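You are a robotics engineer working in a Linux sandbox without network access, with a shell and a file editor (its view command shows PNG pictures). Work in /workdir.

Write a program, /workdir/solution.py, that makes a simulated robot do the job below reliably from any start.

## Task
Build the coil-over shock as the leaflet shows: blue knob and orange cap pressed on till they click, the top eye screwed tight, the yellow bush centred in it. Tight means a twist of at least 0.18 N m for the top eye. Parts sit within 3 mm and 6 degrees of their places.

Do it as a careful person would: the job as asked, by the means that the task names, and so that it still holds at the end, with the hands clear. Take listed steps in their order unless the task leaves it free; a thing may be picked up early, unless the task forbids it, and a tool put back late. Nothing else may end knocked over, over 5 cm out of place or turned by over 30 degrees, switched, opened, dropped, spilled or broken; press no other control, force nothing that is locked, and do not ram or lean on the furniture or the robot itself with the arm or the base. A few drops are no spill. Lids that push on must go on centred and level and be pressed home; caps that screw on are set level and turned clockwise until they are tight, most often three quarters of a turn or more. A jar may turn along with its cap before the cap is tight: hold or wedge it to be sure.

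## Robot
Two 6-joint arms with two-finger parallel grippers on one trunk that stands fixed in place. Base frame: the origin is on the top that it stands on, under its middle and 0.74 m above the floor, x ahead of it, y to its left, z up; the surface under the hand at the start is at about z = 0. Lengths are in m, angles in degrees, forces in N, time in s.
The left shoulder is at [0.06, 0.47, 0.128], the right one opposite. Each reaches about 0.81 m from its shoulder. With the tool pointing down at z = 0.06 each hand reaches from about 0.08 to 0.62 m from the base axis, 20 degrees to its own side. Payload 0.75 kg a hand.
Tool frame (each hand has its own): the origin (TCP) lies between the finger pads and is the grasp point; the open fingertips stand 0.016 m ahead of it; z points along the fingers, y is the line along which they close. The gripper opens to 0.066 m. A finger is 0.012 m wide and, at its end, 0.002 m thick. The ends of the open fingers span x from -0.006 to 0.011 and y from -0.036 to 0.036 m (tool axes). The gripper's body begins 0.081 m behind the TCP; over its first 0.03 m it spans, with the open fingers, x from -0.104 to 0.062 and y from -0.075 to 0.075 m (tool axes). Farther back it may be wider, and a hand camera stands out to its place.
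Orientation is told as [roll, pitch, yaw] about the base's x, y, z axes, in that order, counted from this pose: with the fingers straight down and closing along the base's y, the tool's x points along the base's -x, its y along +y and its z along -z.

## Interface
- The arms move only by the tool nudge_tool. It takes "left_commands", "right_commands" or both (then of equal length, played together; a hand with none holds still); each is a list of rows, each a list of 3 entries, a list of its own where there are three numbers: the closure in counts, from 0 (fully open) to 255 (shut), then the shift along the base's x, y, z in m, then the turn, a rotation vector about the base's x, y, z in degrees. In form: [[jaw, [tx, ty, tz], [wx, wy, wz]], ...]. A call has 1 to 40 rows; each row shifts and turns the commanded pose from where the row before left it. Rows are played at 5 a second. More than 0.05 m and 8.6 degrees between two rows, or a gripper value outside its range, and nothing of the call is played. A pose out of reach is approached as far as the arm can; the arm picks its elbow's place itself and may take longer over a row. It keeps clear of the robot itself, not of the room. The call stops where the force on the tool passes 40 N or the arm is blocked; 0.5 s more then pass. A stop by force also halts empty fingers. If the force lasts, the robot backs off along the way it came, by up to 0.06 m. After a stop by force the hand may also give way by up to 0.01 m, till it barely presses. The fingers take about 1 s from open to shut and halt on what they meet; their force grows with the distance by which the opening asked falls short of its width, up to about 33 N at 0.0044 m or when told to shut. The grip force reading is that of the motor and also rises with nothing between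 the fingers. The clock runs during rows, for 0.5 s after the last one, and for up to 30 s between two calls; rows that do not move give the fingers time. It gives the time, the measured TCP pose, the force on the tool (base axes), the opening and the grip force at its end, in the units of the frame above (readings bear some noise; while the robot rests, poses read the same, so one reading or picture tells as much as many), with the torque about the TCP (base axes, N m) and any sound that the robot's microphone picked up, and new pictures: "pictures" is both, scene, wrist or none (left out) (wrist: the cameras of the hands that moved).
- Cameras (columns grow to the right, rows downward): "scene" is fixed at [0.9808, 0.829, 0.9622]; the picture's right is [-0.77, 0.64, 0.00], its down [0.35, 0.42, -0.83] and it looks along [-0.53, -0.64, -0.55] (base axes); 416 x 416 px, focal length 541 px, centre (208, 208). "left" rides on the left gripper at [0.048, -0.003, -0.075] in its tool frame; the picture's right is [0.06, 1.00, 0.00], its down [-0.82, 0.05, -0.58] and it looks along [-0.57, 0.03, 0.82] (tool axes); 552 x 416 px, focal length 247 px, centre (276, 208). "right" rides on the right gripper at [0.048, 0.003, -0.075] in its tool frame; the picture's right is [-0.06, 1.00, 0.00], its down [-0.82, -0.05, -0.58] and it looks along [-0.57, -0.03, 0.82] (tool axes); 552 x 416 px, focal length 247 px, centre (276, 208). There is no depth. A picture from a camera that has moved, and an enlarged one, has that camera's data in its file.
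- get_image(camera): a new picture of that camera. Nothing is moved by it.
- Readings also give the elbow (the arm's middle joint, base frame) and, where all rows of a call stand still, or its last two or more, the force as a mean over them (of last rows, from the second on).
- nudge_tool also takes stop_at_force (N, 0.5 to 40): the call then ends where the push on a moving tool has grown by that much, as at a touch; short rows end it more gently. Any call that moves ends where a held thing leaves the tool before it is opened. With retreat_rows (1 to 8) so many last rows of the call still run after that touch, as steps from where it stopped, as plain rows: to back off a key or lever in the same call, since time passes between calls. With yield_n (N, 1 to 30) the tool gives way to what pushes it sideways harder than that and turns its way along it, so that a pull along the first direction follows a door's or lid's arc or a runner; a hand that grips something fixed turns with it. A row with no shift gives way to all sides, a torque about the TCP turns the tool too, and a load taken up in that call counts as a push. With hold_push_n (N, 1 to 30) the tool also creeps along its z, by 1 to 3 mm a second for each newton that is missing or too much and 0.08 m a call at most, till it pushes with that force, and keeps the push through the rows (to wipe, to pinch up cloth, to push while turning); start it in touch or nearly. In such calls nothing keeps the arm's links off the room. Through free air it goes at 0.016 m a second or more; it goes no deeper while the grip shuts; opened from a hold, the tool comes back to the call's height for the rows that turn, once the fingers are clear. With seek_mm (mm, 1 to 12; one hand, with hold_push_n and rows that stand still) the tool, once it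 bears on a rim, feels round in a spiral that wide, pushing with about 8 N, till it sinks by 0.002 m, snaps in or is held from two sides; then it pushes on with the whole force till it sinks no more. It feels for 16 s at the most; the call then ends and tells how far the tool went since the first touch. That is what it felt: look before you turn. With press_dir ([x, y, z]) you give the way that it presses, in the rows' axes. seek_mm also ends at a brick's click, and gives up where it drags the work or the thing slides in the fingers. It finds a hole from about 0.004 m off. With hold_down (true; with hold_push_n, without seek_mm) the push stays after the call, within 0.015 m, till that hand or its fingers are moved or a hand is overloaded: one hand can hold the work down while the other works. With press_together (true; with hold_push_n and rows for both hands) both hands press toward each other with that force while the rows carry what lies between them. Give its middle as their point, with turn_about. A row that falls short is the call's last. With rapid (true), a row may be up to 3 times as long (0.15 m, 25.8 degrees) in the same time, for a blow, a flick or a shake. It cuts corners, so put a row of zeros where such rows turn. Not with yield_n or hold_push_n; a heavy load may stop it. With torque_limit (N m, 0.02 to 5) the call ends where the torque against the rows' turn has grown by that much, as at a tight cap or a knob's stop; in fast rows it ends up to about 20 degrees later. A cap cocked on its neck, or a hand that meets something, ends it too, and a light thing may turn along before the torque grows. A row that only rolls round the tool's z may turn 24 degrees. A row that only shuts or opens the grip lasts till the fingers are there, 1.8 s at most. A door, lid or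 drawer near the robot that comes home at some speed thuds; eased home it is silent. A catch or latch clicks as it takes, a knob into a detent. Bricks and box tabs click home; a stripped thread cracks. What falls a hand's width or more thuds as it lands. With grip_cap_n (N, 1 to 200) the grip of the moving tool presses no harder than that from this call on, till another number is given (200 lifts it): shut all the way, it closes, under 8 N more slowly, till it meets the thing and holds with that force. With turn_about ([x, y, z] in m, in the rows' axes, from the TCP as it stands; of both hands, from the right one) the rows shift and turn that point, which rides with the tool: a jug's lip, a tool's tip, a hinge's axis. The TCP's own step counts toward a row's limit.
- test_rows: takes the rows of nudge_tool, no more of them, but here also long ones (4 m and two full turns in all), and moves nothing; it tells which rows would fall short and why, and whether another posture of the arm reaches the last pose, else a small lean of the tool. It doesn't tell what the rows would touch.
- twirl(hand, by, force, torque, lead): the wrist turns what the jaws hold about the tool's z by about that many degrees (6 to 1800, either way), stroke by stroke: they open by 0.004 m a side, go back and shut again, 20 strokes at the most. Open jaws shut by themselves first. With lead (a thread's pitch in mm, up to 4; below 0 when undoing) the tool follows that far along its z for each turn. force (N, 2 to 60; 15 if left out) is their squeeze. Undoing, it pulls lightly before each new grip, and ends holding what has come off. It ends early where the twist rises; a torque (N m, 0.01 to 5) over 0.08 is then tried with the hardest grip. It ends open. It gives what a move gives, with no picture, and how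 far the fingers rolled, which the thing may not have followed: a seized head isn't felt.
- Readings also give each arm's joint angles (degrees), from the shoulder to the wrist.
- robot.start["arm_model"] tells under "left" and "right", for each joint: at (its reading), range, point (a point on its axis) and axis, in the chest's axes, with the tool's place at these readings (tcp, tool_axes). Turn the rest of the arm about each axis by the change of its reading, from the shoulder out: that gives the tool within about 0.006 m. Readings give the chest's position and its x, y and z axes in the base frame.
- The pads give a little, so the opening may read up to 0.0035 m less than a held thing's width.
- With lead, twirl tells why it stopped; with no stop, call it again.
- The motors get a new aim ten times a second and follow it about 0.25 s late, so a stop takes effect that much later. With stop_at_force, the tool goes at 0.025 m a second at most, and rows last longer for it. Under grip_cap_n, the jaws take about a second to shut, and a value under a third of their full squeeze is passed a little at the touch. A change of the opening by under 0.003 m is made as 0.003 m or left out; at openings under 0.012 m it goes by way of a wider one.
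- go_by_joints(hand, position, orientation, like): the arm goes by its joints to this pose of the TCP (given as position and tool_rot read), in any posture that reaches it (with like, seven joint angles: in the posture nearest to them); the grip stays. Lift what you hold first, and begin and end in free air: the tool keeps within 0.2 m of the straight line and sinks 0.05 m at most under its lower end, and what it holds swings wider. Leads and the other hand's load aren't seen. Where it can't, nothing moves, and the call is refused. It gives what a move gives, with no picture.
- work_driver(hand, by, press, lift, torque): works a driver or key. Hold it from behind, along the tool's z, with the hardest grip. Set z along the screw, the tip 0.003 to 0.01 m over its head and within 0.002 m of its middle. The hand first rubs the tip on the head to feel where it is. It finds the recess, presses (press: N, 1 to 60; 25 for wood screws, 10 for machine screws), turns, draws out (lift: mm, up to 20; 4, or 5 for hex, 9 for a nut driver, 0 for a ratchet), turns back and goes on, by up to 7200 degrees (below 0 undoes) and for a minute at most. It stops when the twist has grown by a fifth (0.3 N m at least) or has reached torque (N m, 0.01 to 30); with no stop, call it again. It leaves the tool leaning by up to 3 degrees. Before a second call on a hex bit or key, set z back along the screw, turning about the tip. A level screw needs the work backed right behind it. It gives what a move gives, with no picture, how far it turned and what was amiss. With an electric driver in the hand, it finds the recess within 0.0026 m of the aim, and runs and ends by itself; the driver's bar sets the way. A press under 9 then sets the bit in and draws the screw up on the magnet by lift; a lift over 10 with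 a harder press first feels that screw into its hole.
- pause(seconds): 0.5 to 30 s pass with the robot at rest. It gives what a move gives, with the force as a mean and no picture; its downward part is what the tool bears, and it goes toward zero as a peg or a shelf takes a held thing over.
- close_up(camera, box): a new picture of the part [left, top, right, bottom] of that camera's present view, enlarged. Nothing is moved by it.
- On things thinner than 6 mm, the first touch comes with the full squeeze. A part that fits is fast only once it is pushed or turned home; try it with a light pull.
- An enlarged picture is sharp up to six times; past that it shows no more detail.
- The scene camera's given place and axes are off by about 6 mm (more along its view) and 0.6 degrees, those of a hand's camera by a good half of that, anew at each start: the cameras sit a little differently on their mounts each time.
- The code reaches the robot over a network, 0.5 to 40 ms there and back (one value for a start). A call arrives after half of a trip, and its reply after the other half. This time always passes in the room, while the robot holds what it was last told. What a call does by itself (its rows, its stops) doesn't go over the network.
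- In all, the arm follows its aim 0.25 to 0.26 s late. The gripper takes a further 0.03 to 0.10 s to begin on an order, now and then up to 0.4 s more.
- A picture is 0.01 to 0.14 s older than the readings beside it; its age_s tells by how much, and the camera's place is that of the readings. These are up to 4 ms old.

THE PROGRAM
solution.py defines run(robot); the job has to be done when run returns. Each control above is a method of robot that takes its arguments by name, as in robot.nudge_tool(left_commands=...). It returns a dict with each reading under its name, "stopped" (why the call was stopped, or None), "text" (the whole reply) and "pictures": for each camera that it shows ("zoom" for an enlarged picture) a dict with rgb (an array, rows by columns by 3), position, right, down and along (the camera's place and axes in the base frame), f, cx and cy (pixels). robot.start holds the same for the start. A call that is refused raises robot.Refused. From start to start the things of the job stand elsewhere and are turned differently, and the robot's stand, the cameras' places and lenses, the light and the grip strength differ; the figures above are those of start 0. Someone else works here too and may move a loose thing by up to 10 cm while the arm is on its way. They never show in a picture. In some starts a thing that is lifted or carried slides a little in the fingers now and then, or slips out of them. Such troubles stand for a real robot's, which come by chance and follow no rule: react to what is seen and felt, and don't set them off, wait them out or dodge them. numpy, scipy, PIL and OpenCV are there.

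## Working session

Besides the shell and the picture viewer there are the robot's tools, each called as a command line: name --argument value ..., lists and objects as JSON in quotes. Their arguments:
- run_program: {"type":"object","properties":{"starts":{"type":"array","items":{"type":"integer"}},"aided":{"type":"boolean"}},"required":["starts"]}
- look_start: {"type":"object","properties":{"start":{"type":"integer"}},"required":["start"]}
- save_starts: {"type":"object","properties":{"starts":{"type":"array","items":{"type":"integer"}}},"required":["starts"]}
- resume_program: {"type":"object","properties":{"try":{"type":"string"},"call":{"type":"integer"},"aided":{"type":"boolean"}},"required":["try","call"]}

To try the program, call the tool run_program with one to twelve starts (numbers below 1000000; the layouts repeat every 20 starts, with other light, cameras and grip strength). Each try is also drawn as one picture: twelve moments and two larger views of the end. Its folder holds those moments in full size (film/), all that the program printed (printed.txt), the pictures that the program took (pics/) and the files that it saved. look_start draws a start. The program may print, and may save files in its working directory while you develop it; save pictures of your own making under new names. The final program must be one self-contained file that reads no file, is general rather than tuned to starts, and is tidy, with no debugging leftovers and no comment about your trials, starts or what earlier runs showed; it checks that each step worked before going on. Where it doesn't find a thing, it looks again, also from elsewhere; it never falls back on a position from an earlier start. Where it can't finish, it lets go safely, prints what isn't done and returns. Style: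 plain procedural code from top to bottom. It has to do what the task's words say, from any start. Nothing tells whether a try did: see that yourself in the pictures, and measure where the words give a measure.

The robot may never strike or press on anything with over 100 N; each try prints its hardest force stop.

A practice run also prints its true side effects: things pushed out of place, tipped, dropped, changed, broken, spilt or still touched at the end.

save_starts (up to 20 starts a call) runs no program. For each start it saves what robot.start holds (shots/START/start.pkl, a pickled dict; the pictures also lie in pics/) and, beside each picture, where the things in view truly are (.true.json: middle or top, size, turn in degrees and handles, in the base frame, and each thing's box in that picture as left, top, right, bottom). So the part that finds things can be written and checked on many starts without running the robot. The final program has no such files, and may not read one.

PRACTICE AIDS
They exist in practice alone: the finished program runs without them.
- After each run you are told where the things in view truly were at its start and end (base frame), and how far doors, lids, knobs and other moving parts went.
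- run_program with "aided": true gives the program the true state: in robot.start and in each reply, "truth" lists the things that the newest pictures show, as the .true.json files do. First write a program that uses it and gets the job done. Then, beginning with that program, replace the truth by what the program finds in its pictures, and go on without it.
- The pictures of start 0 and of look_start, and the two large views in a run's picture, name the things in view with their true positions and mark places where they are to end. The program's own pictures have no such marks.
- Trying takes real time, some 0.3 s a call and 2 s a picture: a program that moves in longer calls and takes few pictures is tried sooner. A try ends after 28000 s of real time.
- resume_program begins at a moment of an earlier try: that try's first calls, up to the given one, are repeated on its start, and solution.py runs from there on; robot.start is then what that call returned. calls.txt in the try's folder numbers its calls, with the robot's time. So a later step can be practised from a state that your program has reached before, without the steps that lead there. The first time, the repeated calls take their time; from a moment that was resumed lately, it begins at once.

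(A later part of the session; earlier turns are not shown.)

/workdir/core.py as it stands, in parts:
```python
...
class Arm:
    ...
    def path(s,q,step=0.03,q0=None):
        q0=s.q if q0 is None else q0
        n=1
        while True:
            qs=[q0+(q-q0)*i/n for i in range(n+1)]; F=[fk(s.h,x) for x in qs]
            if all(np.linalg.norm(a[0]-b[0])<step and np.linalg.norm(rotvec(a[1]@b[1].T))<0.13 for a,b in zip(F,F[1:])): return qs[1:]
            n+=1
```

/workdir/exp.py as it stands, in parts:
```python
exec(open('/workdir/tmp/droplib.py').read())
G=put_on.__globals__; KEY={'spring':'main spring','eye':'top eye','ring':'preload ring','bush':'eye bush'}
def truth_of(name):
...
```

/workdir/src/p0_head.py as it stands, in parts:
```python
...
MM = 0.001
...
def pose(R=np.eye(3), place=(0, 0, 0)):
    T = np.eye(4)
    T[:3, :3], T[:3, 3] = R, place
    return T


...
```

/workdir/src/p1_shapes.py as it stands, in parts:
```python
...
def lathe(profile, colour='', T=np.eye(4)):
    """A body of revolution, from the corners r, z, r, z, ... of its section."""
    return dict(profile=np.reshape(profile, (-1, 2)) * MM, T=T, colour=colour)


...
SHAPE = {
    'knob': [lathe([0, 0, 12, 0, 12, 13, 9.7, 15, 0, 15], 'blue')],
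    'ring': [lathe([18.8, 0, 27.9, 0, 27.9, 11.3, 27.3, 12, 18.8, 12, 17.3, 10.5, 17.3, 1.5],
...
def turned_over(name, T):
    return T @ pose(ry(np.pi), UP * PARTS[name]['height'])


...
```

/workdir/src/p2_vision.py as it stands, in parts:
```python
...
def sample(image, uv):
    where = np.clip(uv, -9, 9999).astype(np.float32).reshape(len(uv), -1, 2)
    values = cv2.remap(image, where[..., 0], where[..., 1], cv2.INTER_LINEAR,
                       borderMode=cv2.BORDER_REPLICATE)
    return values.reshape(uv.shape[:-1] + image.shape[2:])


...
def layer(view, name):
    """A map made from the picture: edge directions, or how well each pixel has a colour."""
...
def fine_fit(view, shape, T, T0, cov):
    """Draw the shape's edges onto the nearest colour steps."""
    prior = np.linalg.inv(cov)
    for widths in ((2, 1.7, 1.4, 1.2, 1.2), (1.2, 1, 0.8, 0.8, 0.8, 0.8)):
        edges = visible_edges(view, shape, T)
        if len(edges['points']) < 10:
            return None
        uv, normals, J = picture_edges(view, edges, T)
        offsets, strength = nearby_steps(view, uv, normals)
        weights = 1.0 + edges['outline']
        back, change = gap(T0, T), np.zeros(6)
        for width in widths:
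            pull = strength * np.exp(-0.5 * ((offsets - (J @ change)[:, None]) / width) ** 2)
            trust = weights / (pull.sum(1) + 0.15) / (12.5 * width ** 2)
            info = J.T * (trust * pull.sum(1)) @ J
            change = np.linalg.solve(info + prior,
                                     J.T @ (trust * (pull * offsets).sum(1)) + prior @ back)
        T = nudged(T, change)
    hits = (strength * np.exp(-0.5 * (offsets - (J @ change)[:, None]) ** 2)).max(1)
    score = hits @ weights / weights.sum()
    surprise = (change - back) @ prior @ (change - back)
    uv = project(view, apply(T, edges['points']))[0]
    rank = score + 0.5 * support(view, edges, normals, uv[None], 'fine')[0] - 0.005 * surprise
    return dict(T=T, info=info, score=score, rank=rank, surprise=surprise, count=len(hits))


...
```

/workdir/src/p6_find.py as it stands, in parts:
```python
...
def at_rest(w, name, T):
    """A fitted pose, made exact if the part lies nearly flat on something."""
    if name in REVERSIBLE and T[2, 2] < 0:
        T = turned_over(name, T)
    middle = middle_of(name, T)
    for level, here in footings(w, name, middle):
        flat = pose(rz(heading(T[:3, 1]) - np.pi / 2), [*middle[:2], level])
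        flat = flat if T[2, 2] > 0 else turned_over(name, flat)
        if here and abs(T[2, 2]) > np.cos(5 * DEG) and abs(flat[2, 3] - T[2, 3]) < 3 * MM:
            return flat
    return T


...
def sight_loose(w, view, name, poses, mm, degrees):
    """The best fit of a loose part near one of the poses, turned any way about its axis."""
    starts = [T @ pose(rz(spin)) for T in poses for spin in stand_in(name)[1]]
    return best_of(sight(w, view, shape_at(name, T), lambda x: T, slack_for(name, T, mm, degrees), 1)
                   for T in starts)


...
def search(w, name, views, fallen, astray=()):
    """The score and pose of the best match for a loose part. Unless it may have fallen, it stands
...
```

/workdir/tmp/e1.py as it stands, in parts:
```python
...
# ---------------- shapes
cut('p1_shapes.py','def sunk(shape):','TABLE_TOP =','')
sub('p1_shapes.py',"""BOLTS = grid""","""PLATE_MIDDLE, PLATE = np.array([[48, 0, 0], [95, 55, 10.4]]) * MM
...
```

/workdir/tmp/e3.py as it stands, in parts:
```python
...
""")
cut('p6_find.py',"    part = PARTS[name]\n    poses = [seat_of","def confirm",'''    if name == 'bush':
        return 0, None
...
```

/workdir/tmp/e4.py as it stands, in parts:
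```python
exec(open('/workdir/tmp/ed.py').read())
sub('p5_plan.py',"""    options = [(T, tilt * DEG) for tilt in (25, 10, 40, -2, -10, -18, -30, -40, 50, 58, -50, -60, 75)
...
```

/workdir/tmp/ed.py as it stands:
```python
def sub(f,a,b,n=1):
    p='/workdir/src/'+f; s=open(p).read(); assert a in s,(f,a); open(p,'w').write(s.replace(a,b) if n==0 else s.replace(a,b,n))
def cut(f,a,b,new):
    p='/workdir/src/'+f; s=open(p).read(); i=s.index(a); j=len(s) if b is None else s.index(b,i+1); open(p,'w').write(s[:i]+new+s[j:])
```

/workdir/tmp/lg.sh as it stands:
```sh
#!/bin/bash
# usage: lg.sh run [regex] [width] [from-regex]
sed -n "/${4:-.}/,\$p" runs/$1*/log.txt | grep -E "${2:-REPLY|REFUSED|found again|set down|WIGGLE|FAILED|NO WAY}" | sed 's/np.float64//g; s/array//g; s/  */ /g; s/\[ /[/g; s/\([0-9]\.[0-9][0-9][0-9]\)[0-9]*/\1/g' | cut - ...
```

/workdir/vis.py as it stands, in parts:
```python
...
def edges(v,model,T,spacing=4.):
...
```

```bash
cd /workdir; for s in 1 3; do echo "== $s"; tmp/lg.sh 038_start$s/.. 'x' >/dev/null 2>&1; grep -E "DROPPED|FORCED|CHECK|RECOVERED|FAILED|stopped|Traceback" runs/038_start$s/log.txt | grep -v "left the tool" | sed 's/np.float64//g; s/array//g; s/  */ /g; s/\[ /[/g; s/\.\([] ,]\)/\1/g' | cut -c1-125; done
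```

```text
== 1
 119.2 c84 CHECK knob (([27, 156, 8]), 180) TRUE (([24, 156, 8]), 0)
 176.1 c128 CHECK knob (([35, 151, 14]), 89) TRUE (([31, 151, 12]), 90)
 237.2 c175 FORCED FLIP knob
 314.6 c233 CHECK knob (([43, 150, 11]), 90) TRUE (([38, 150, 12]), 90)
 364.4 c271 RECOVERED knob
 424.4 c316 CHECK ring (([34, 245, 6]), 0) TRUE (([29, 245, 6]), 0)
 457.2 c336 DROPPED ring 0.27 [38 106 127] from post 177
 482.2 c354 CHECK ring (([48, 115, 14]), 16) TRUE (([44, 114, 14]), 17)
 500.3 c367 RECOVERED ring
 544.1 c396 DROPPED seat 0.58 [232 -105 361] from post 112
 568.1 c416 CHECK seat (([304, -186, 8]), 173) TRUE (([302, -185, 7]), 173)
 636.0 c469 CHECK seat (([17, -147, 5]), 180) TRUE (([15, -148, 5]), 0)
 686.0 c507 CHECK seat (([24, -147, 8]), 1) TRUE (([19, -150, 5]), 0)
 710.7 c527 RECOVERED seat
 771.3 c555 DROPPED helper 0.15 [137 55 132] from post 74
 798.9 c576 CHECK helper (([124, 99, 14]), 0) TRUE (([119, 97, 14]), 0)
 859.5 c610 CHECK helper (([132, 100, 18]), 0) TRUE (([127, 99, 14]), 0)
 889.8 c624 RECOVERED helper
 955.8 c672 DROPPED coupler 0.55 [66 -75 248] from post 126
 978.9 c688 CHECK coupler (([93, -58, 9]), 8) TRUE (([89, -57, 12]), 171)
1026.3 c726 RECOVERED coupler
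1066.0 c756 DROPPED cap 0.5 [146 -67 219] from post 64
1110.7 c789 CHECK cap (([165, -18, 210]), 90) TRUE None
1142.4 c814 CHECK cap (([171, -7, 220]), 90) TRUE None
1183.6 c845 CHECK cap (([169, -4, 222]), 90) TRUE None
1223.3 c874 CHECK cap (([171, -7, 220]), 90) TRUE None
1283.9 c918 CHECK cap (([165, -19, 209]), 90) TRUE None
1318.3 c946 CHECK cap (([164, -17, 213]), 90) TRUE None
1352.8 c973 CHECK cap (([172, -8, 219]), 90) TRUE None
1404.8 c1011 CHECK cap (([169, -5, 223]), 90) TRUE None
1462.6 c1052 CHECK cap (([169, -4, 222]), 90) TRUE None
1508.9 c1082 CHECK cap (([-79, 93, 16]), 99) TRUE None
1623.3 c1159 CHECK cap False TRUE None
1686.7 c1209 CHECK cap (([165, 0, 234]), 90) TRUE None
1727.9 c1240 CHECK cap (([166, -21, 208]), 90) TRUE None
1771.1 c1274 CHECK cap (([169, -5, 222]), 90) TRUE None
1798.3 c1295 CHECK cap (([167, -2, 226]), 90) TRUE None
1837.1 c1324 CHECK cap (([164, -18, 213]), 90) TRUE None
1882.5 c1361 CHECK cap (([165, -20, 210]), 90) TRUE None
1925.9 c1395 CHECK cap (([171, -8, 219]), 90) TRUE None
1977.0 c1432 CHECK cap (([170, -7, 223]), 90) TRUE None
2016.4 c1461 CHECK cap (([171, -8, 219]), 90) TRUE None
2046.7 c1484 CHECK cap (([171, -9, 220]), 90) TRUE None
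2089.3 c1516 CHECK cap (([166, -21, 209]), 90) TRUE None
2089.3 c1516 FAILED cap None
== 3
 71.9 c43 DROPPED knob 0.13 [72 186 110] from post 137
 104.4 c69 CHECK knob (([70, 177, 8]), 180) TRUE (([68, 174, 8]), 0)
 165.5 c116 CHECK knob (([33, 135, 11]), 89) TRUE (([30, 132, 12]), 89)
 225.4 c161 RECOVERED knob
 269.1 c189 DROPPED ring 0.19 [168 193 127] from post 100
 297.5 c213 CHECK ring (([182, 199, 6]), 0) TRUE (([178, 196, 6]), 0)
 316.3 c226 RECOVERED ring
 367.4 c261 FORCED FLIP seat
 427.2 c310 CHECK seat (([60, -171, 5]), 180) TRUE None
 481.6 c352 CHECK seat (([272, -391, 8]), 1) TRUE (([273, -392, 5]), 0)
 501.2 c368 RECOVERED seat
 570.0 c417 DROPPED helper 0.34 [324 130 182] from post 156
 597.5 c436 CHECK helper (([295, 112, 28]), 90) TRUE (([293, 108, 26]), 90)
 659.5 c475 CHECK helper (([297, 179, 14]), 0) TRUE (([295, 178, 14]), 0)
 691.9 c490 RECOVERED helper
 727.0 c517 DROPPED coupler 0.19 [21 -139 77] from post 277
 760.1 c542 CHECK coupler (([38, -179, 30]), 90) TRUE (([37, -183, 28]), 90)
 779.4 c549 REPLY nudge_tool the right wrist leant on something, up to 46 N | hardest press of base, trunk or arm so far: 45 
 780.9 c550 REPLY nudge_tool the right wrist leant on something, up to 29 N | hardest press of base, trunk or arm so far: 45 
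 807.9 c572 CHECK coupler (([34, -204, 30]), 90) TRUE (([32, -207, 28]), 90)
 861.2 c613 RECOVERED coupler
 912.0 c648 FORCED FLIP cap
 967.1 c695 CHECK cap (([12, -128, 0]), 5) TRUE None
1351.0 c1025 FAILED cap (([11, -131, 6]), 180)
1368.0 c1039 DROPPED packer 0.21 [177 -124 180] from post 215
1392.3 c1059 CHECK packer (([170, -114, 19]), 33) TRUE (([170, -120, 21]), 34)
1407.3 c1070 RECOVERED packer
1446.1 c1098 DROPPED cone 0.19 [259 280 197] from post 207
1541.2 c1170 CHECK cone False TRUE None
1608.4 c1218 CHECK cone False TRUE None
1676.0 c1266 CHECK cone False TRUE None
1742.5 c1314 CHECK cone False TRUE None
1809.4 c1362 CHECK cone False TRUE None
1809.4 c1362 FAILED cone None
1833.0 c1375 DROPPED spring 0.33 [215 194 198] from post 111
1859.1 c1395 CHECK spring (([278, -17, 27]), 90) TRUE (([275, -18, 28]), 90)
1888.5 c1401 REPLY nudge_tool hardest press of base, trunk or arm so far: 45 N | stopped in row 23 (right hand): the force on
1890.5 c1402 REPLY nudge_tool the right forearm leant on something, up to 33 N | hardest press of base, trunk or arm so far: 
1891.0 c1403 REPLY nudge_tool the right wrist leant on something, up to 37 N | hardest press of base, trunk or arm so far: 45
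1917.8 c1419 CHECK spring (([278, -17, 26]), 90) TRUE (([275, -18, 28]), 90)
1950.8 c1428 REPLY nudge_tool right hand out of reach, approached as far as the arm can: row 27 (row 27: joint 2 at its end (
1952.9 c1429 REPLY nudge_tool the right forearm leant on something, up to 27 N | hardest press of base, trunk or arm so far: 
1987.8 c1446 CHECK spring (([280, -15, 27]), 90) TRUE (([278, -16, 28]), 90)
2019.8 c1454 REPLY nudge_tool hardest press of base, trunk or arm so far: 45 N | stopped in row 21 (right hand): the force on
2021.7 c1455 REPLY nudge_tool hardest press of base, trunk or arm so far: 45 N | stopped in row 4 (right hand): the force on 
2052.7 c1474 CHECK spring (([294, -2, 27]), 90) TRUE (([291, -3, 28]), 90)
2122.6 c1512 RECOVERED spring
2154.6 c1535 DROPPED perch 0.54 [124 169 214] from post 92
2184.4 c1559 CHECK perch (([150, 167, 12]), 164) TRUE (([146, 166, 14]), 164)
2232.9 c1600 CHECK perch (([301, 278, 7]), 0) TRUE (([297, 277, 7]), 0)
2247.8 c1611 RECOVERED perch
2281.6 c1636 DROPPED eye 0.43 [283 -16 174] from post 154
2314.7 c1660 CHECK eye (([321, -168, 12]), 79) TRUE (([319, -171, 15]), 81)
2390.1 c1705 CHECK eye (([116, -188, 24]), 0) TRUE (([115, -193, 24]), 0)
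2425.9 c1719 RECOVERED eye
```

```bash
cd /workdir; for s in 6 17; do echo "== $s"; grep -E "DROPPED|FORCED|CHECK|FAILED|stopped|leant|Traceback" runs/038_start$s/log.txt | grep -v "left the tool" | sed 's/np.float64//g; s/array//g; s/  */ /g; s/\[ /[/g; s/\.\([] ,]\)/\1/g; s/REPLY nudge_tool//; s/hardest press of base, trunk or arm so far: [0-9]* N//; s/[()]//g' | cut -c1-95 | awk '{$1="";print}' ; done; ls runs/038_start1/see | awk 'NR>95 && NR<112' | tr '\n' ' '
```

```text
== 6
 c51 FORCED FLIP knob
 c91 CHECK knob [254, -188, 12], 91 TRUE [261, -189, 12], 90
 c157 DROPPED ring 0.41 [212 -188 302] from post 132
 c178 CHECK ring [198, -156, 28], 90 TRUE [203, -157, 28], 90
 c183 the right forearm leant on something, up to 47 N | | stopped in row 31 right hand
 c184 the right forearm leant on something, up to 40 N | | stopped in row 2 right hand:
 c185 the right forearm leant on something, up to 14 N |
 c204 CHECK ring [250, -236, 29], 90 TRUE [256, -237, 28], 90
 c272 FORCED FLIP seat
 c315 CHECK seat [296, 186, 5], 180 TRUE None
 c357 CHECK seat [302, 190, 5], 0 TRUE None
 c398 DROPPED helper 0.42 [38 -116 180] from post 93
 c423 CHECK helper [13, -122, 14], 0 TRUE None
 c464 DROPPED coupler 0.17 [288 145 124] from post 284
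 c484 CHECK coupler [303, 80, 9], 0 TRUE None
 c519 DROPPED cap 0.42 [215 10 159] from post 133
 c543 CHECK cap [209, 25, 6], 180 TRUE None
 c586 CHECK cap [211, 87, 0], 5 TRUE None
 c901 FAILED cap None
 c916 DROPPED packer 0.53 [129 40 261] from post 129
 c937 CHECK packer [168, 195, 2], 0 TRUE None
 c980 DROPPED cone 0.38 [197 -293 124] from post 216
 c1001 CHECK cone [197, -297, 15], 0 TRUE None
 c1036 DROPPED spring 0.15 [11 -231 118] from post 183
 c1060 CHECK spring [-15, -284, 27], 90 TRUE None
 c1091 CHECK spring [-15, -284, 27], 90 TRUE None
 c1120 CHECK spring [20, -307, 27], 90 TRUE None
 c1146 CHECK spring [15, -303, 27], 90 TRUE None
 c1173 CHECK spring [-35, -273, 28], 90 TRUE None
 c1204 CHECK spring [-39, -269, 27], 90 TRUE None
 c1235 CHECK spring [-33, -272, 27], 90 TRUE None
 c1265 CHECK spring [-34, -271, 27], 90 TRUE None
 c1295 CHECK spring [-43, -267, 28], 90 TRUE None
 c1325 CHECK spring [-35, -270, 27], 90 TRUE None
 c1359 CHECK spring [-21, -281, 27], 90 TRUE None
 c1388 CHECK spring [19, -307, 27], 90 TRUE None
 c1417 CHECK spring [26, -307, 27], 90 TRUE None
 c1424 | stopped in row 8 right hand: the force on the tool passed its limit at 46 N th
 c1425 | stopped in row 4 right hand: the force on the tool passed its limit at 51 N th
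 c1445 CHECK spring [27, -307, 27], 90 TRUE None
 c1505 FORCED FLIP perch
 c1546 CHECK perch [301, -91, 2], 179 TRUE None
 c1896 FAILED perch None
 c1914 DROPPED eye 0.39 [-11 190 202] from post 310
 c1936 CHECK eye [-49, 187, 11], 81 TRUE None
 c2288 FAILED eye None
== 17
 c45 DROPPED knob 0.46 [204 -58 137] from post 83
 c70 CHECK knob [130, -210, 13], 90 TRUE [131, -208, 12], 90
 c114 CHECK knob [240, -148, 8], 180 TRUE [240, -146, 8], 0
 c153 CHECK knob [240, -159, 12], 89 TRUE [240, -158, 12], 90
 c222 DROPPED ring 0.46 [228 -96 236] from post 99
 c249 CHECK ring [230, -27, 6], 0 TRUE [231, -25, 6], 180
 c297 FORCED FLIP seat
 c337 CHECK seat [249, 149, 5], 180 TRUE [252, 151, 5], 180
 c376 CHECK seat [279, 148, 5], 0 TRUE [281, 150, 5], 0
 c414 DROPPED helper 0.3 [214 -140 134] from post 97
 c437 CHECK helper [168, -179, 17], 1 TRUE [169, -176, 14], 0
 c473 DROPPED coupler 0.28 [249 101 141] from post 227
 c495 CHECK coupler [202, 95, 9], 0 TRUE [203, 97, 9], 0
 c532 FORCED FLIP cap
 c573 CHECK cap [344, 66, 6], 180 TRUE None
 c618 CHECK cap [348, 38, 6], 180 TRUE [348, 41, 6], 180
 c661 CHECK cap [359, 1, 6], 180 TRUE None
 c743 CHECK cap False TRUE None
 c804 CHECK cap False TRUE None
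 c853 CHECK cap False TRUE None
 c914 CHECK cap False TRUE None
 c944 CHECK cap [138, -100, 207], 90 TRUE None
 c1026 CHECK cap False TRUE None
 c1075 CHECK cap False TRUE None
 c1075 FAILED cap None
 c1091 DROPPED packer 0.13 [84 148 146] from post 245
 c1109 CHECK packer [86, 72, 16], 88 TRUE [87, 74, 16], 90
 c1177 DROPPED cone 0.35 [167 -234 219] from post 147
 c1198 CHECK cone [137, -215, 13], 108 TRUE [139, -214, 14], 109
 c1259 CHECK cone [154, -233, 15], 0 TRUE [157, -231, 15], 0
 c1322 CHECK spring [16, -330, 51], 0 TRUE [17, -327, 51], 0
 c1338 DROPPED spring 0.39 [9 -162 96] from post 140
 c1362 CHECK spring [125, -173, 28], 90 TRUE [128, -171, 27], 90
 c1369 stopped in row 30 right hand: the force on the tool passed its limit at 50 N the
 c1370 stopped in row 3 right hand: the force on the tool passed its limit at 53 N the r
 c1390 CHECK spring [128, -174, 28], 90 TRUE [128, -171, 27], 90
 c1399 stopped in row 32 right hand: the force on the tool passed its limit at 52 N the
 c1400 stopped in row 4 right hand: the force on the tool passed its limit at 49 N the r
 c1423 CHECK spring [125, -173, 28], 90 TRUE [128, -171, 27], 90
 c1433 stopped in row 32 right hand: the force on the tool passed its limit at 56 N the
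 c1434 stopped in row 3 right hand: the force on the tool passed its limit at 55 N the r
 c1457 CHECK spring [125, -170, 28], 90 TRUE [128, -168, 27], 90
 c1465 stopped in row 23 right hand: the force on the tool passed its limit at 40 N the
 c1466 stopped in row 6 right hand: the force on the tool passed its limit at 40 N the r
 c1488 CHECK spring [125, -170, 28], 90 TRUE [128, -168, 27], 90
 c1497 stopped in row 32 right hand: the force on the tool passed its limit at 49 N the
 c1498 stopped in row 3 right hand: the force on the tool passed its limit at 53 N the r
 c1521 CHECK spring [125, -169, 28], 90 TRUE [129, -167, 27], 90
 c1531 stopped in row 32 right hand: the force on the tool passed its limit at 53 N the
 c1532 stopped in row 4 right hand: the force on the tool passed its limit at 60 N the r
 c1555 CHECK spring [125, -168, 28], 90 TRUE [129, -166, 27], 90
 c1636 CHECK perch False TRUE [136, -329, 7], 0
 c1663 CHECK perch False TRUE [136, -329, 7], 0
 c1690 CHECK perch False TRUE [136, -329, 7], 0
 c1717 CHECK perch False TRUE [136, -329, 7], 0
 c1717 FAILED perch [136, -329, 7], 0
 c1731 DROPPED eye 0.22 [49 136 176] from post 243
 c1751 CHECK eye [67, 141, 23], 81 TRUE [67, 144, 25], 81
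 c2133 FAILED eye [67, 144, 25], 81
116_held_coupler.jpg 117_held_coupler.jpg 118_coupler.jpg 119_coupler.jpg 120_held_coupler.jpg 121_held_coupler.jpg 122_cap.jpg 123_cap.jpg 124_held_cap.jpg 125_cap.jpg 126_cap.jpg 127_cap.jpg 128_cap.jpg 129_cap.jpg 130_cap.jpg 131_cap.jpg 
```

```bash
cd /workdir; f() { grep -E " c($2) " runs/$1/log.txt | grep -vE "agree|candidate|route" | sed 's/np.float64//g; s/array//g; s/  */ /g; s/\[ /[/g; s/\([0-9]\.[0-9][0-9][0-9]\)[0-9]*/\1/g' | cut -c1-260; echo; }; f 038_start17 "136[2-9]"; f 038_start6 "17[89]|18[0-3]"; f 038_start3 "54[2-9]|139[5-9]|140[01]"; grep -E "^c1369 " runs/038_start17/raw.txt | cut -c1-700
```

```text
1755.1 c1362 found again spring 1.487 (([124.65, -172.68, 27.93]), (89.924))
1755.1 c1362 CHECK spring (([125., -173., 28.]), 90) TRUE (([128., -171., 27.]), 90)
1755.1 c1362 plan spring 0 {'hand': 'right', 'across': ([0.16, 0.97, 0.2 ]), 'tilt': (-0.698), 'low': (0.078), 'ease': (0.463), 'grip': ([[-0.52, 0.56, 0.64, -0.05],
1786.1 c1363 travel right [0.05 -0.17 0.07] (4, ([117.68, 14.06, 121.53, -45.62, 79.74, 156.64]))
1791.9 c1368 see#154 right spring OK sc0.70 rk1.24 su2.8 n546 [2.35 -2.59 -2.51 3.15 -0.7 -0.23]
1799.5 c1369 REPLY nudge_tool stopped in row 30 (right hand): the force on the tool passed its limit at 50 N (the readings are from after the stop); the commanded pose is now the measured one

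 237.5 c178 found again ring 1.327 (([197.68, -156.16, 28.02]), (89.919))
 237.5 c178 CHECK ring (([198., -156., 28.]), 90) TRUE (([203., -157., 28.]), 90)
 237.5 c178 plan ring 0 {'hand': 'right', 'across': ([-0.65, 0.76, -0. ]), 'tilt': (0.698), 'low': (0.003), 'ease': (0.374), 'grip': ([[-0.77, -0. , -0.64, 0.01],
 242.3 c179 travel right [0.23 -0.13 0.06] (2, ([56.84, 43.15, 69.83, 15.09, 111.97, 15.01]))
 245.1 c182 see#65 right ring OK sc0.72 rk1.37 su0.2 n299 [-1.7 -0.05 -0.39 -0.13 0.15 -0.25]
 252.0 c183 REPLY nudge_tool the right forearm leant on something, up to 47 N | hardest press of base, trunk or arm so far: 44 N | stopped in row 31 (right hand): the arm was blocked (forearm on something outside); the commanded pose is now the measured one

 760.1 c542 found again coupler 1.315 (([37.69, -178.53, 30.25]), (89.954))
 760.1 c542 CHECK coupler (([38., -179., 30.]), 90) TRUE (([37., -183., 28.]), 90)
 760.1 c542 plan coupler 0 {'hand': 'right', 'across': ([-0.18, -0.98, -0. ]), 'tilt': (0.698), 'low': (0.005), 'ease': (0.620), 'grip': ([[0.77, 0.01, -0.64, 0.01],
 765.9 c543 travel right [-0.01 -0.17 0.06] (4, ([125.64, 21.72, 108.16, -37.35, 88.15, -33.98]))
 771.6 c548 see#102 right coupler OK sc0.78 rk1.37 su1.1 n235 [-1.99 1.49 -1.44 -0.04 -0.15 -0.18]
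 779.4 c549 REPLY nudge_tool the right wrist leant on something, up to 46 N | hardest press of base, trunk or arm so far: 45 N | stopped in row 36 (right hand): the arm was blocked (hand on something outside); the commanded pose is now the measured one
1859.1 c1395 found again spring 1.507 (([277.74, -17. , 26.6 ]), (89.993))
1859.1 c1395 CHECK spring (([278., -17., 27.]), 90) TRUE (([275., -18., 28.]), 90)
1859.1 c1395 plan spring 0 {'hand': 'right', 'across': ([-0.8, -0.6, 0. ]), 'tilt': (-0.872), 'low': (0.078), 'ease': (0.337), 'grip': ([[0.59, 0.26, 0.77, -0.06],
1878.0 c1396 REPLY nudge_tool hardest press of base, trunk or arm so far: 45 N
1878.0 c1396 travel right [0.32 -0.07 0.07] (3, ([44.32, 25.6 , 93.73, 39.85, 63.26, -105.72]))
1879.3 c1397 REPLY go_by_joints hardest press of base, trunk or arm so far: 45 N
1880.5 c1398 REPLY go_by_joints hardest press of base, trunk or arm so far: 45 N
1881.7 c1399 REPLY go_by_joints hardest press of base, trunk or arm so far: 45 N
1881.7 c1400 see#212 right spring OK sc0.83 rk1.51 su1.2 n538 [1.6 2.85 2. -0.76 1.38 -0.05]
1888.5 c1401 REPLY nudge_tool hardest press of base, trunk or arm so far: 45 N | stopped in row 23 (right hand): the force on the tool passed its limit at 40 N (the readings are from after the stop); the commanded pose is now the measured one

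c1369 nudge_tool time_s: 1799.5 | left_position: [0.2998, 0.472, 0.3212] | left_tool_rot: [-1.2, -2.0, -0.1] | left_ft_force: [0.0, 0.6, -1.3] | left_ft_torque: [0.0, -0.01, -0.03] | left_width: 0.0446 | left_gripper_force: 0.1 | left_joint angles: [-1.5, -21.1, 0.0, 93.3, 1.3, 105.9, -1.3] | left_elbow: [0.008, 0.4688, 0.4291] | right_position: [0.1358, -0.1741, 0.0446] | right_tool_rot: [14.5, 60.3, 1.5] | right_ft_force: [1.9, 2.3, 5.6] | right_ft_torque: [-0.42, -0.88, -0.39] | right_width: 0.0655 | right_gripper_force: 0.1 | right_joint angles: [45.6, 22.9, 0.0, 120.5, 50.5, 82.6, 23.5] | right_elbow: [0.18, -0.347, 0.3811] | right joints allow a turn about the tool's z of: [150.0, -190
```

```bash
cd /workdir; cat > tmp/vl.py <<'E'
import sys,glob,pickle,time; sys.path.insert(0,'/workdir')
from solution import *
import solution
KEY={'spring':'main spring','eye':'top eye','ring':'preload ring','bush':'eye bush'}
def load(f):
    w,views,truth=pickle.load(open(f,'rb'))
    for v in views: v['rgb']=v['rgb'].astype(np.float32)
    name=f[:-4].split('_')[-1]
    tr=[t for t in truth or [] if KEY.get(name,name) in t['name'] and 'board' not in t['name']]
    return w,views,name,(np.array(tr[0]['centre']),tr[0]['tilt']) if tr else None
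def files(pat,run='038'): return sorted(glob.glob('/workdir/runs/%s_start*/views_*%s.pkl'%(run,pat)))
def tag(f): return f.split('/')[-2][4:].replace('start','s')+':'+f.split('/')[-1][6:10]
E
python3 - <<'E'
exec(open('/workdir/tmp/vl.py').read())
ims=[]
for f in ['038_start1/views_0084_close_knob','038_start1/views_0469_close_seat','038_start3/views_0695_close_cap','038_start6/views_1546_close_perch','038_start1/views_0814_close_cap']:
    w,views,name,tr=load('runs/%s.pkl'%f); print(f,tr,[v['f'] for v in views])
    ims.append(np.hstack([cv2.resize(v['rgb'][:, (v['rgb'].shape[1]-416)//2:][:,:416].astype(np.uint8),(300,300)) for v in views]+[np.zeros((300,300,3),np.uint8)]*(3-len(views))))
cv2.imwrite('tmp/m.png',np.vstack(ims)[...,::-1])
E
```

```text
038_start1/views_0084_close_knob (array([0.02, 0.16, 0.01]), 0) [1251.9, 1155.5, 2771.9]
038_start1/views_0469_close_seat (array([ 0.01, -0.15,  0.01]), 0) [1287.4, 1239.0, 2771.9]
038_start3/views_0695_close_cap None [1263.5, 1239.0, 2850.8]
038_start6/views_1546_close_perch None [1239.0, 1156.5, 2564.4]
038_start1/views_0814_close_cap None [351.0, 2771.9]
```

View /workdir/tmp/m.png

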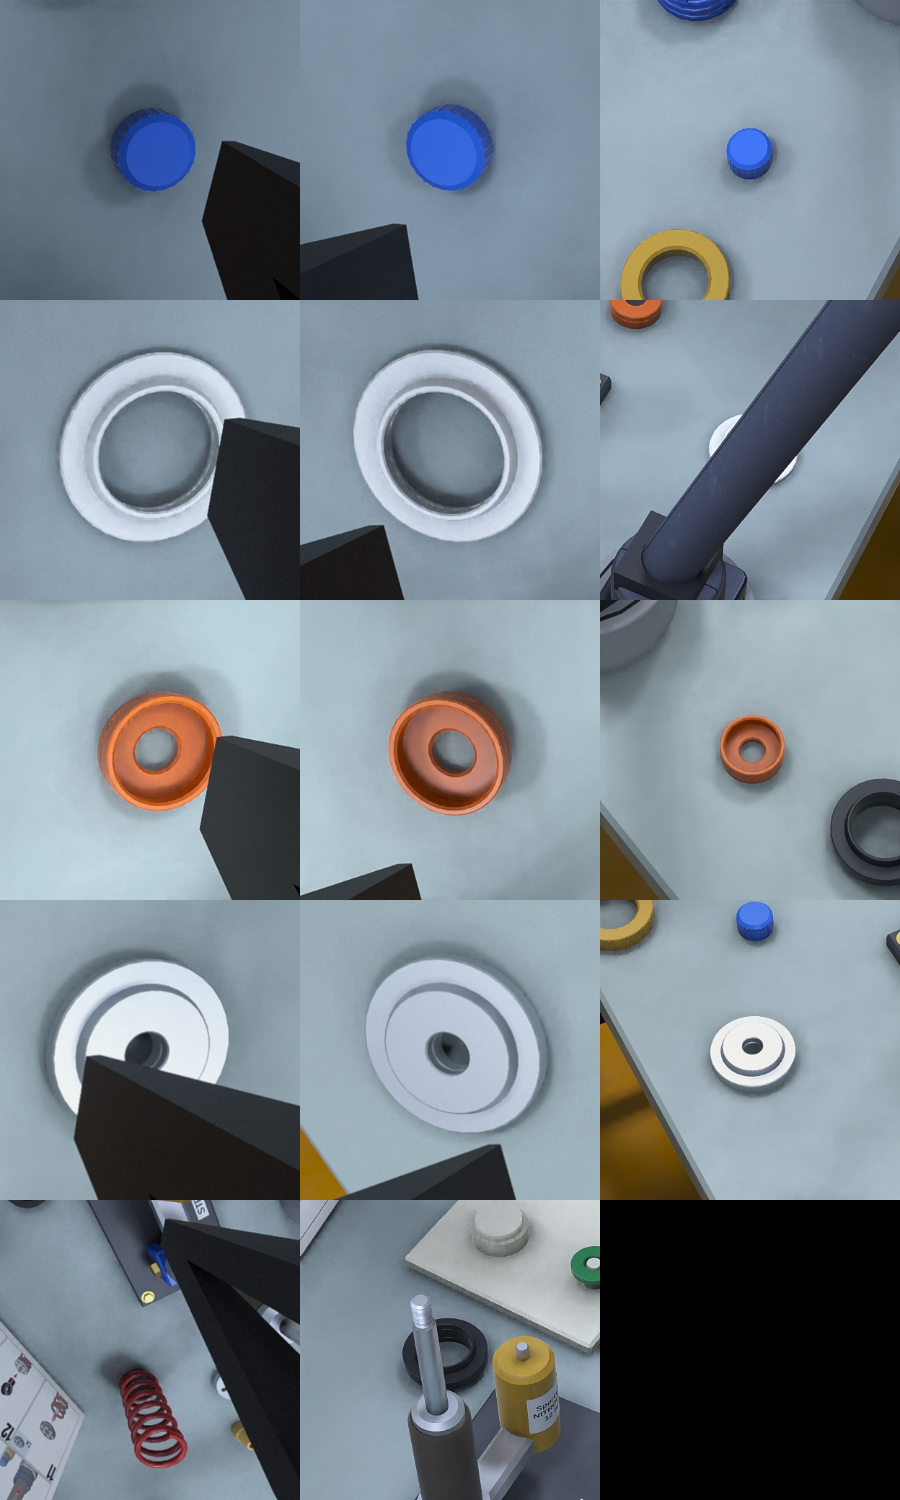

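```bash
cd /workdir; cat > tmp/e5.py <<'E'
exec(open('/workdir/tmp/ed.py').read())
sub('p1_shapes.py',"lathe([0, 0, 12, 0, 12, 13, 9.7, 15, 0, 15], 'blue')","lathe([3.7, 0, 12, 0, 12, 13, 9.7, 15, 0, 15, 0, 9, 3.7, 9], 'blue')")
sub('p6_find.py',"T[2, 2] < 0:\n        T = turned_over(name, T)\n    middle","T[2, 2] < -0.5:\n        T = turned_over(name, T)\n    middle")
sub('p2_vision.py',"""    return dict(T=T, info=info, score=score, rank=rank, surprise=surprise, count=len(hits))""",
"""    inside = (uv - 2 * normals)[edges['outline'] & (edges['colour'] != '')]
    tint = sample(layer(view, shape[0]['colour']), inside).mean() if len(inside) else 0
    return dict(T=T, info=info, score=score, rank=rank, surprise=surprise, count=len(hits), tint=tint)""")
E
python3 tmp/e5.py; python3 build.py; cat > tmp/t13.py <<'E'
exec(open('/workdir/tmp/vl.py').read())
solution.note=lambda *a:None
def shrink(v,k):
    return dict(v,rgb=cv2.resize(v['rgb'],None,fx=k,fy=k,interpolation=cv2.INTER_AREA),f=v['f']*k,centre=(v['centre']+.5)*k-.5,layers={})
import re
for f in files('close_*')[int(sys.argv[1])::2]:
    w,views,name,tr=load(f)
    if name not in('knob','seat','cap','perch'): continue
    c=int(f.split('/')[-1][6:10]); log=open(f.rsplit('/',1)[0]+'/log.txt').read()
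    m=re.search(r'c%d found again \w+ (\S+) \(array\(\[(.*?)\]\), np.float64\((.*?)\)'%c,log)
    if not m: continue
    mid=np.array(m.group(2).split(','),float)*MM; ln=float(m.group(3))
    if 30<ln<150: continue
    out=[]
    for k in (1,0.5):
        vs=[shrink(v,k) if v['f']>600 else v for v in views]
        for T in (pose(place=mid*[1,1,0]),turned_over(name,pose(place=mid*[1,1,0]))):
            fs=[sight_loose(w,v,name,[T],4,0) for v in vs]
            out.append('%.2f/%3d'%(np.mean(sorted([x['rank'] if x else 0 for x in fs])[-2:]),k**-1*sum(max(0,x['count']*(x['rank']-.7)) for x in fs if x)))
    print(tag(f),name,'true',tr and tr[1],'was',round(ln),' '.join(out),'tint',np.array([x['tint'] for x in fs if x]).round(1),flush=True)
E
(python3 tmp/t13.py 0 > tmp/o1 2>&1 &  python3 tmp/t13.py 1 > tmp/o2 2>&1; wait); cat tmp/o1 tmp/o2 | sort -k2,2 -k1,1| cut -c1-150
```

```text
2273 lines; long: 
s17:0573 cap true None was 180 1.14/184 1.37/269 1.37/253 1.48/279 tint [1. 1.]
s17:0618 cap true 180 was 180 1.09/180 1.36/296 1.26/241 1.49/315 tint [1. 1.]
s17:0661 cap true None was 180 1.05/170 1.34/327 1.22/255 1.48/364 tint [1. 1.]
s3:0695 cap true None was 5 1.14/457 1.32/622 1.37/591 1.35/624 tint [1. 1. 1.]
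s6:0543 cap true None was 180 1.21/281 1.34/398 1.46/394 1.37/397 tint [0.8 1.  1. ]
s6:0586 cap true None was 5 1.15/419 1.37/581 1.40/541 1.41/568 tint [1. 1. 1.]
s17:0114 knob true 0 was 180 1.40/308 1.43/220 1.55/369 1.59/262 tint [0.9 1.  1. ]
s1:0084 knob true 0 was 180 1.40/448 1.37/295 1.54/512 1.44/320 tint [1. 1. 1.]
s3:0069 knob true 0 was 180 1.41/430 1.35/278 1.57/514 1.45/320 tint [0.9 1.  1. ]
s17:1624 perch true 0 was 10 0.32/  0 0.27/  0 0.46/  0 0.39/  0 tint [1.  1.  0.7]
s3:1559 perch true 164 was 164 0.81/ 82 0.80/ 77 1.09/340 0.99/275 tint [0.7 0.7 0.9]
s3:1600 perch true 0 was 0 1.17/573 0.84/ 91 1.21/565 0.93/176 tint [0.9 0.9 0.9]
s6:1546 perch true None was 179 0.84/ 76 1.00/290 0.98/183 1.08/394 tint [1. 1. 1.]
s17:0337 seat true 180 was 180 0.81/195 1.16/480 1.00/544 1.38/595 tint [1. 1. 1.]
s17:0376 seat true 0 was 0 1.18/907 1.03/320 1.33/1120 1.25/450 tint [1.  1.  0.9]
s1:0416 seat true 173 was 173 0.83/173 1.08/276 1.02/403 1.27/391 tint [1. 1. 1.]
s1:0469 seat true 0 was 180 1.13/771 1.05/300 1.33/1113 1.25/405 tint [1.  1.  0.4]
s1:0507 seat true 0 was 1 1.09/699 1.01/261 1.32/1091 1.23/390 tint [1.  1.  0.3]
s3:0310 seat true None was 180 0.89/286 1.21/545 1.05/571 1.40/672 tint [1.  0.9 1. ]
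s3:0352 seat true 0 was 1 1.12/902 1.19/429 1.36/1360 1.30/494 tint [1.  1.  0.5]
s6:0315 seat true None was 180 0.88/219 1.21/474 1.13/732 1.44/668 tint [1.  0.9 1. ]
s6:0357 seat true None was 0 1.26/989 1.05/355 1.35/1239 1.26/505 tint [1. 1. 1.]
```

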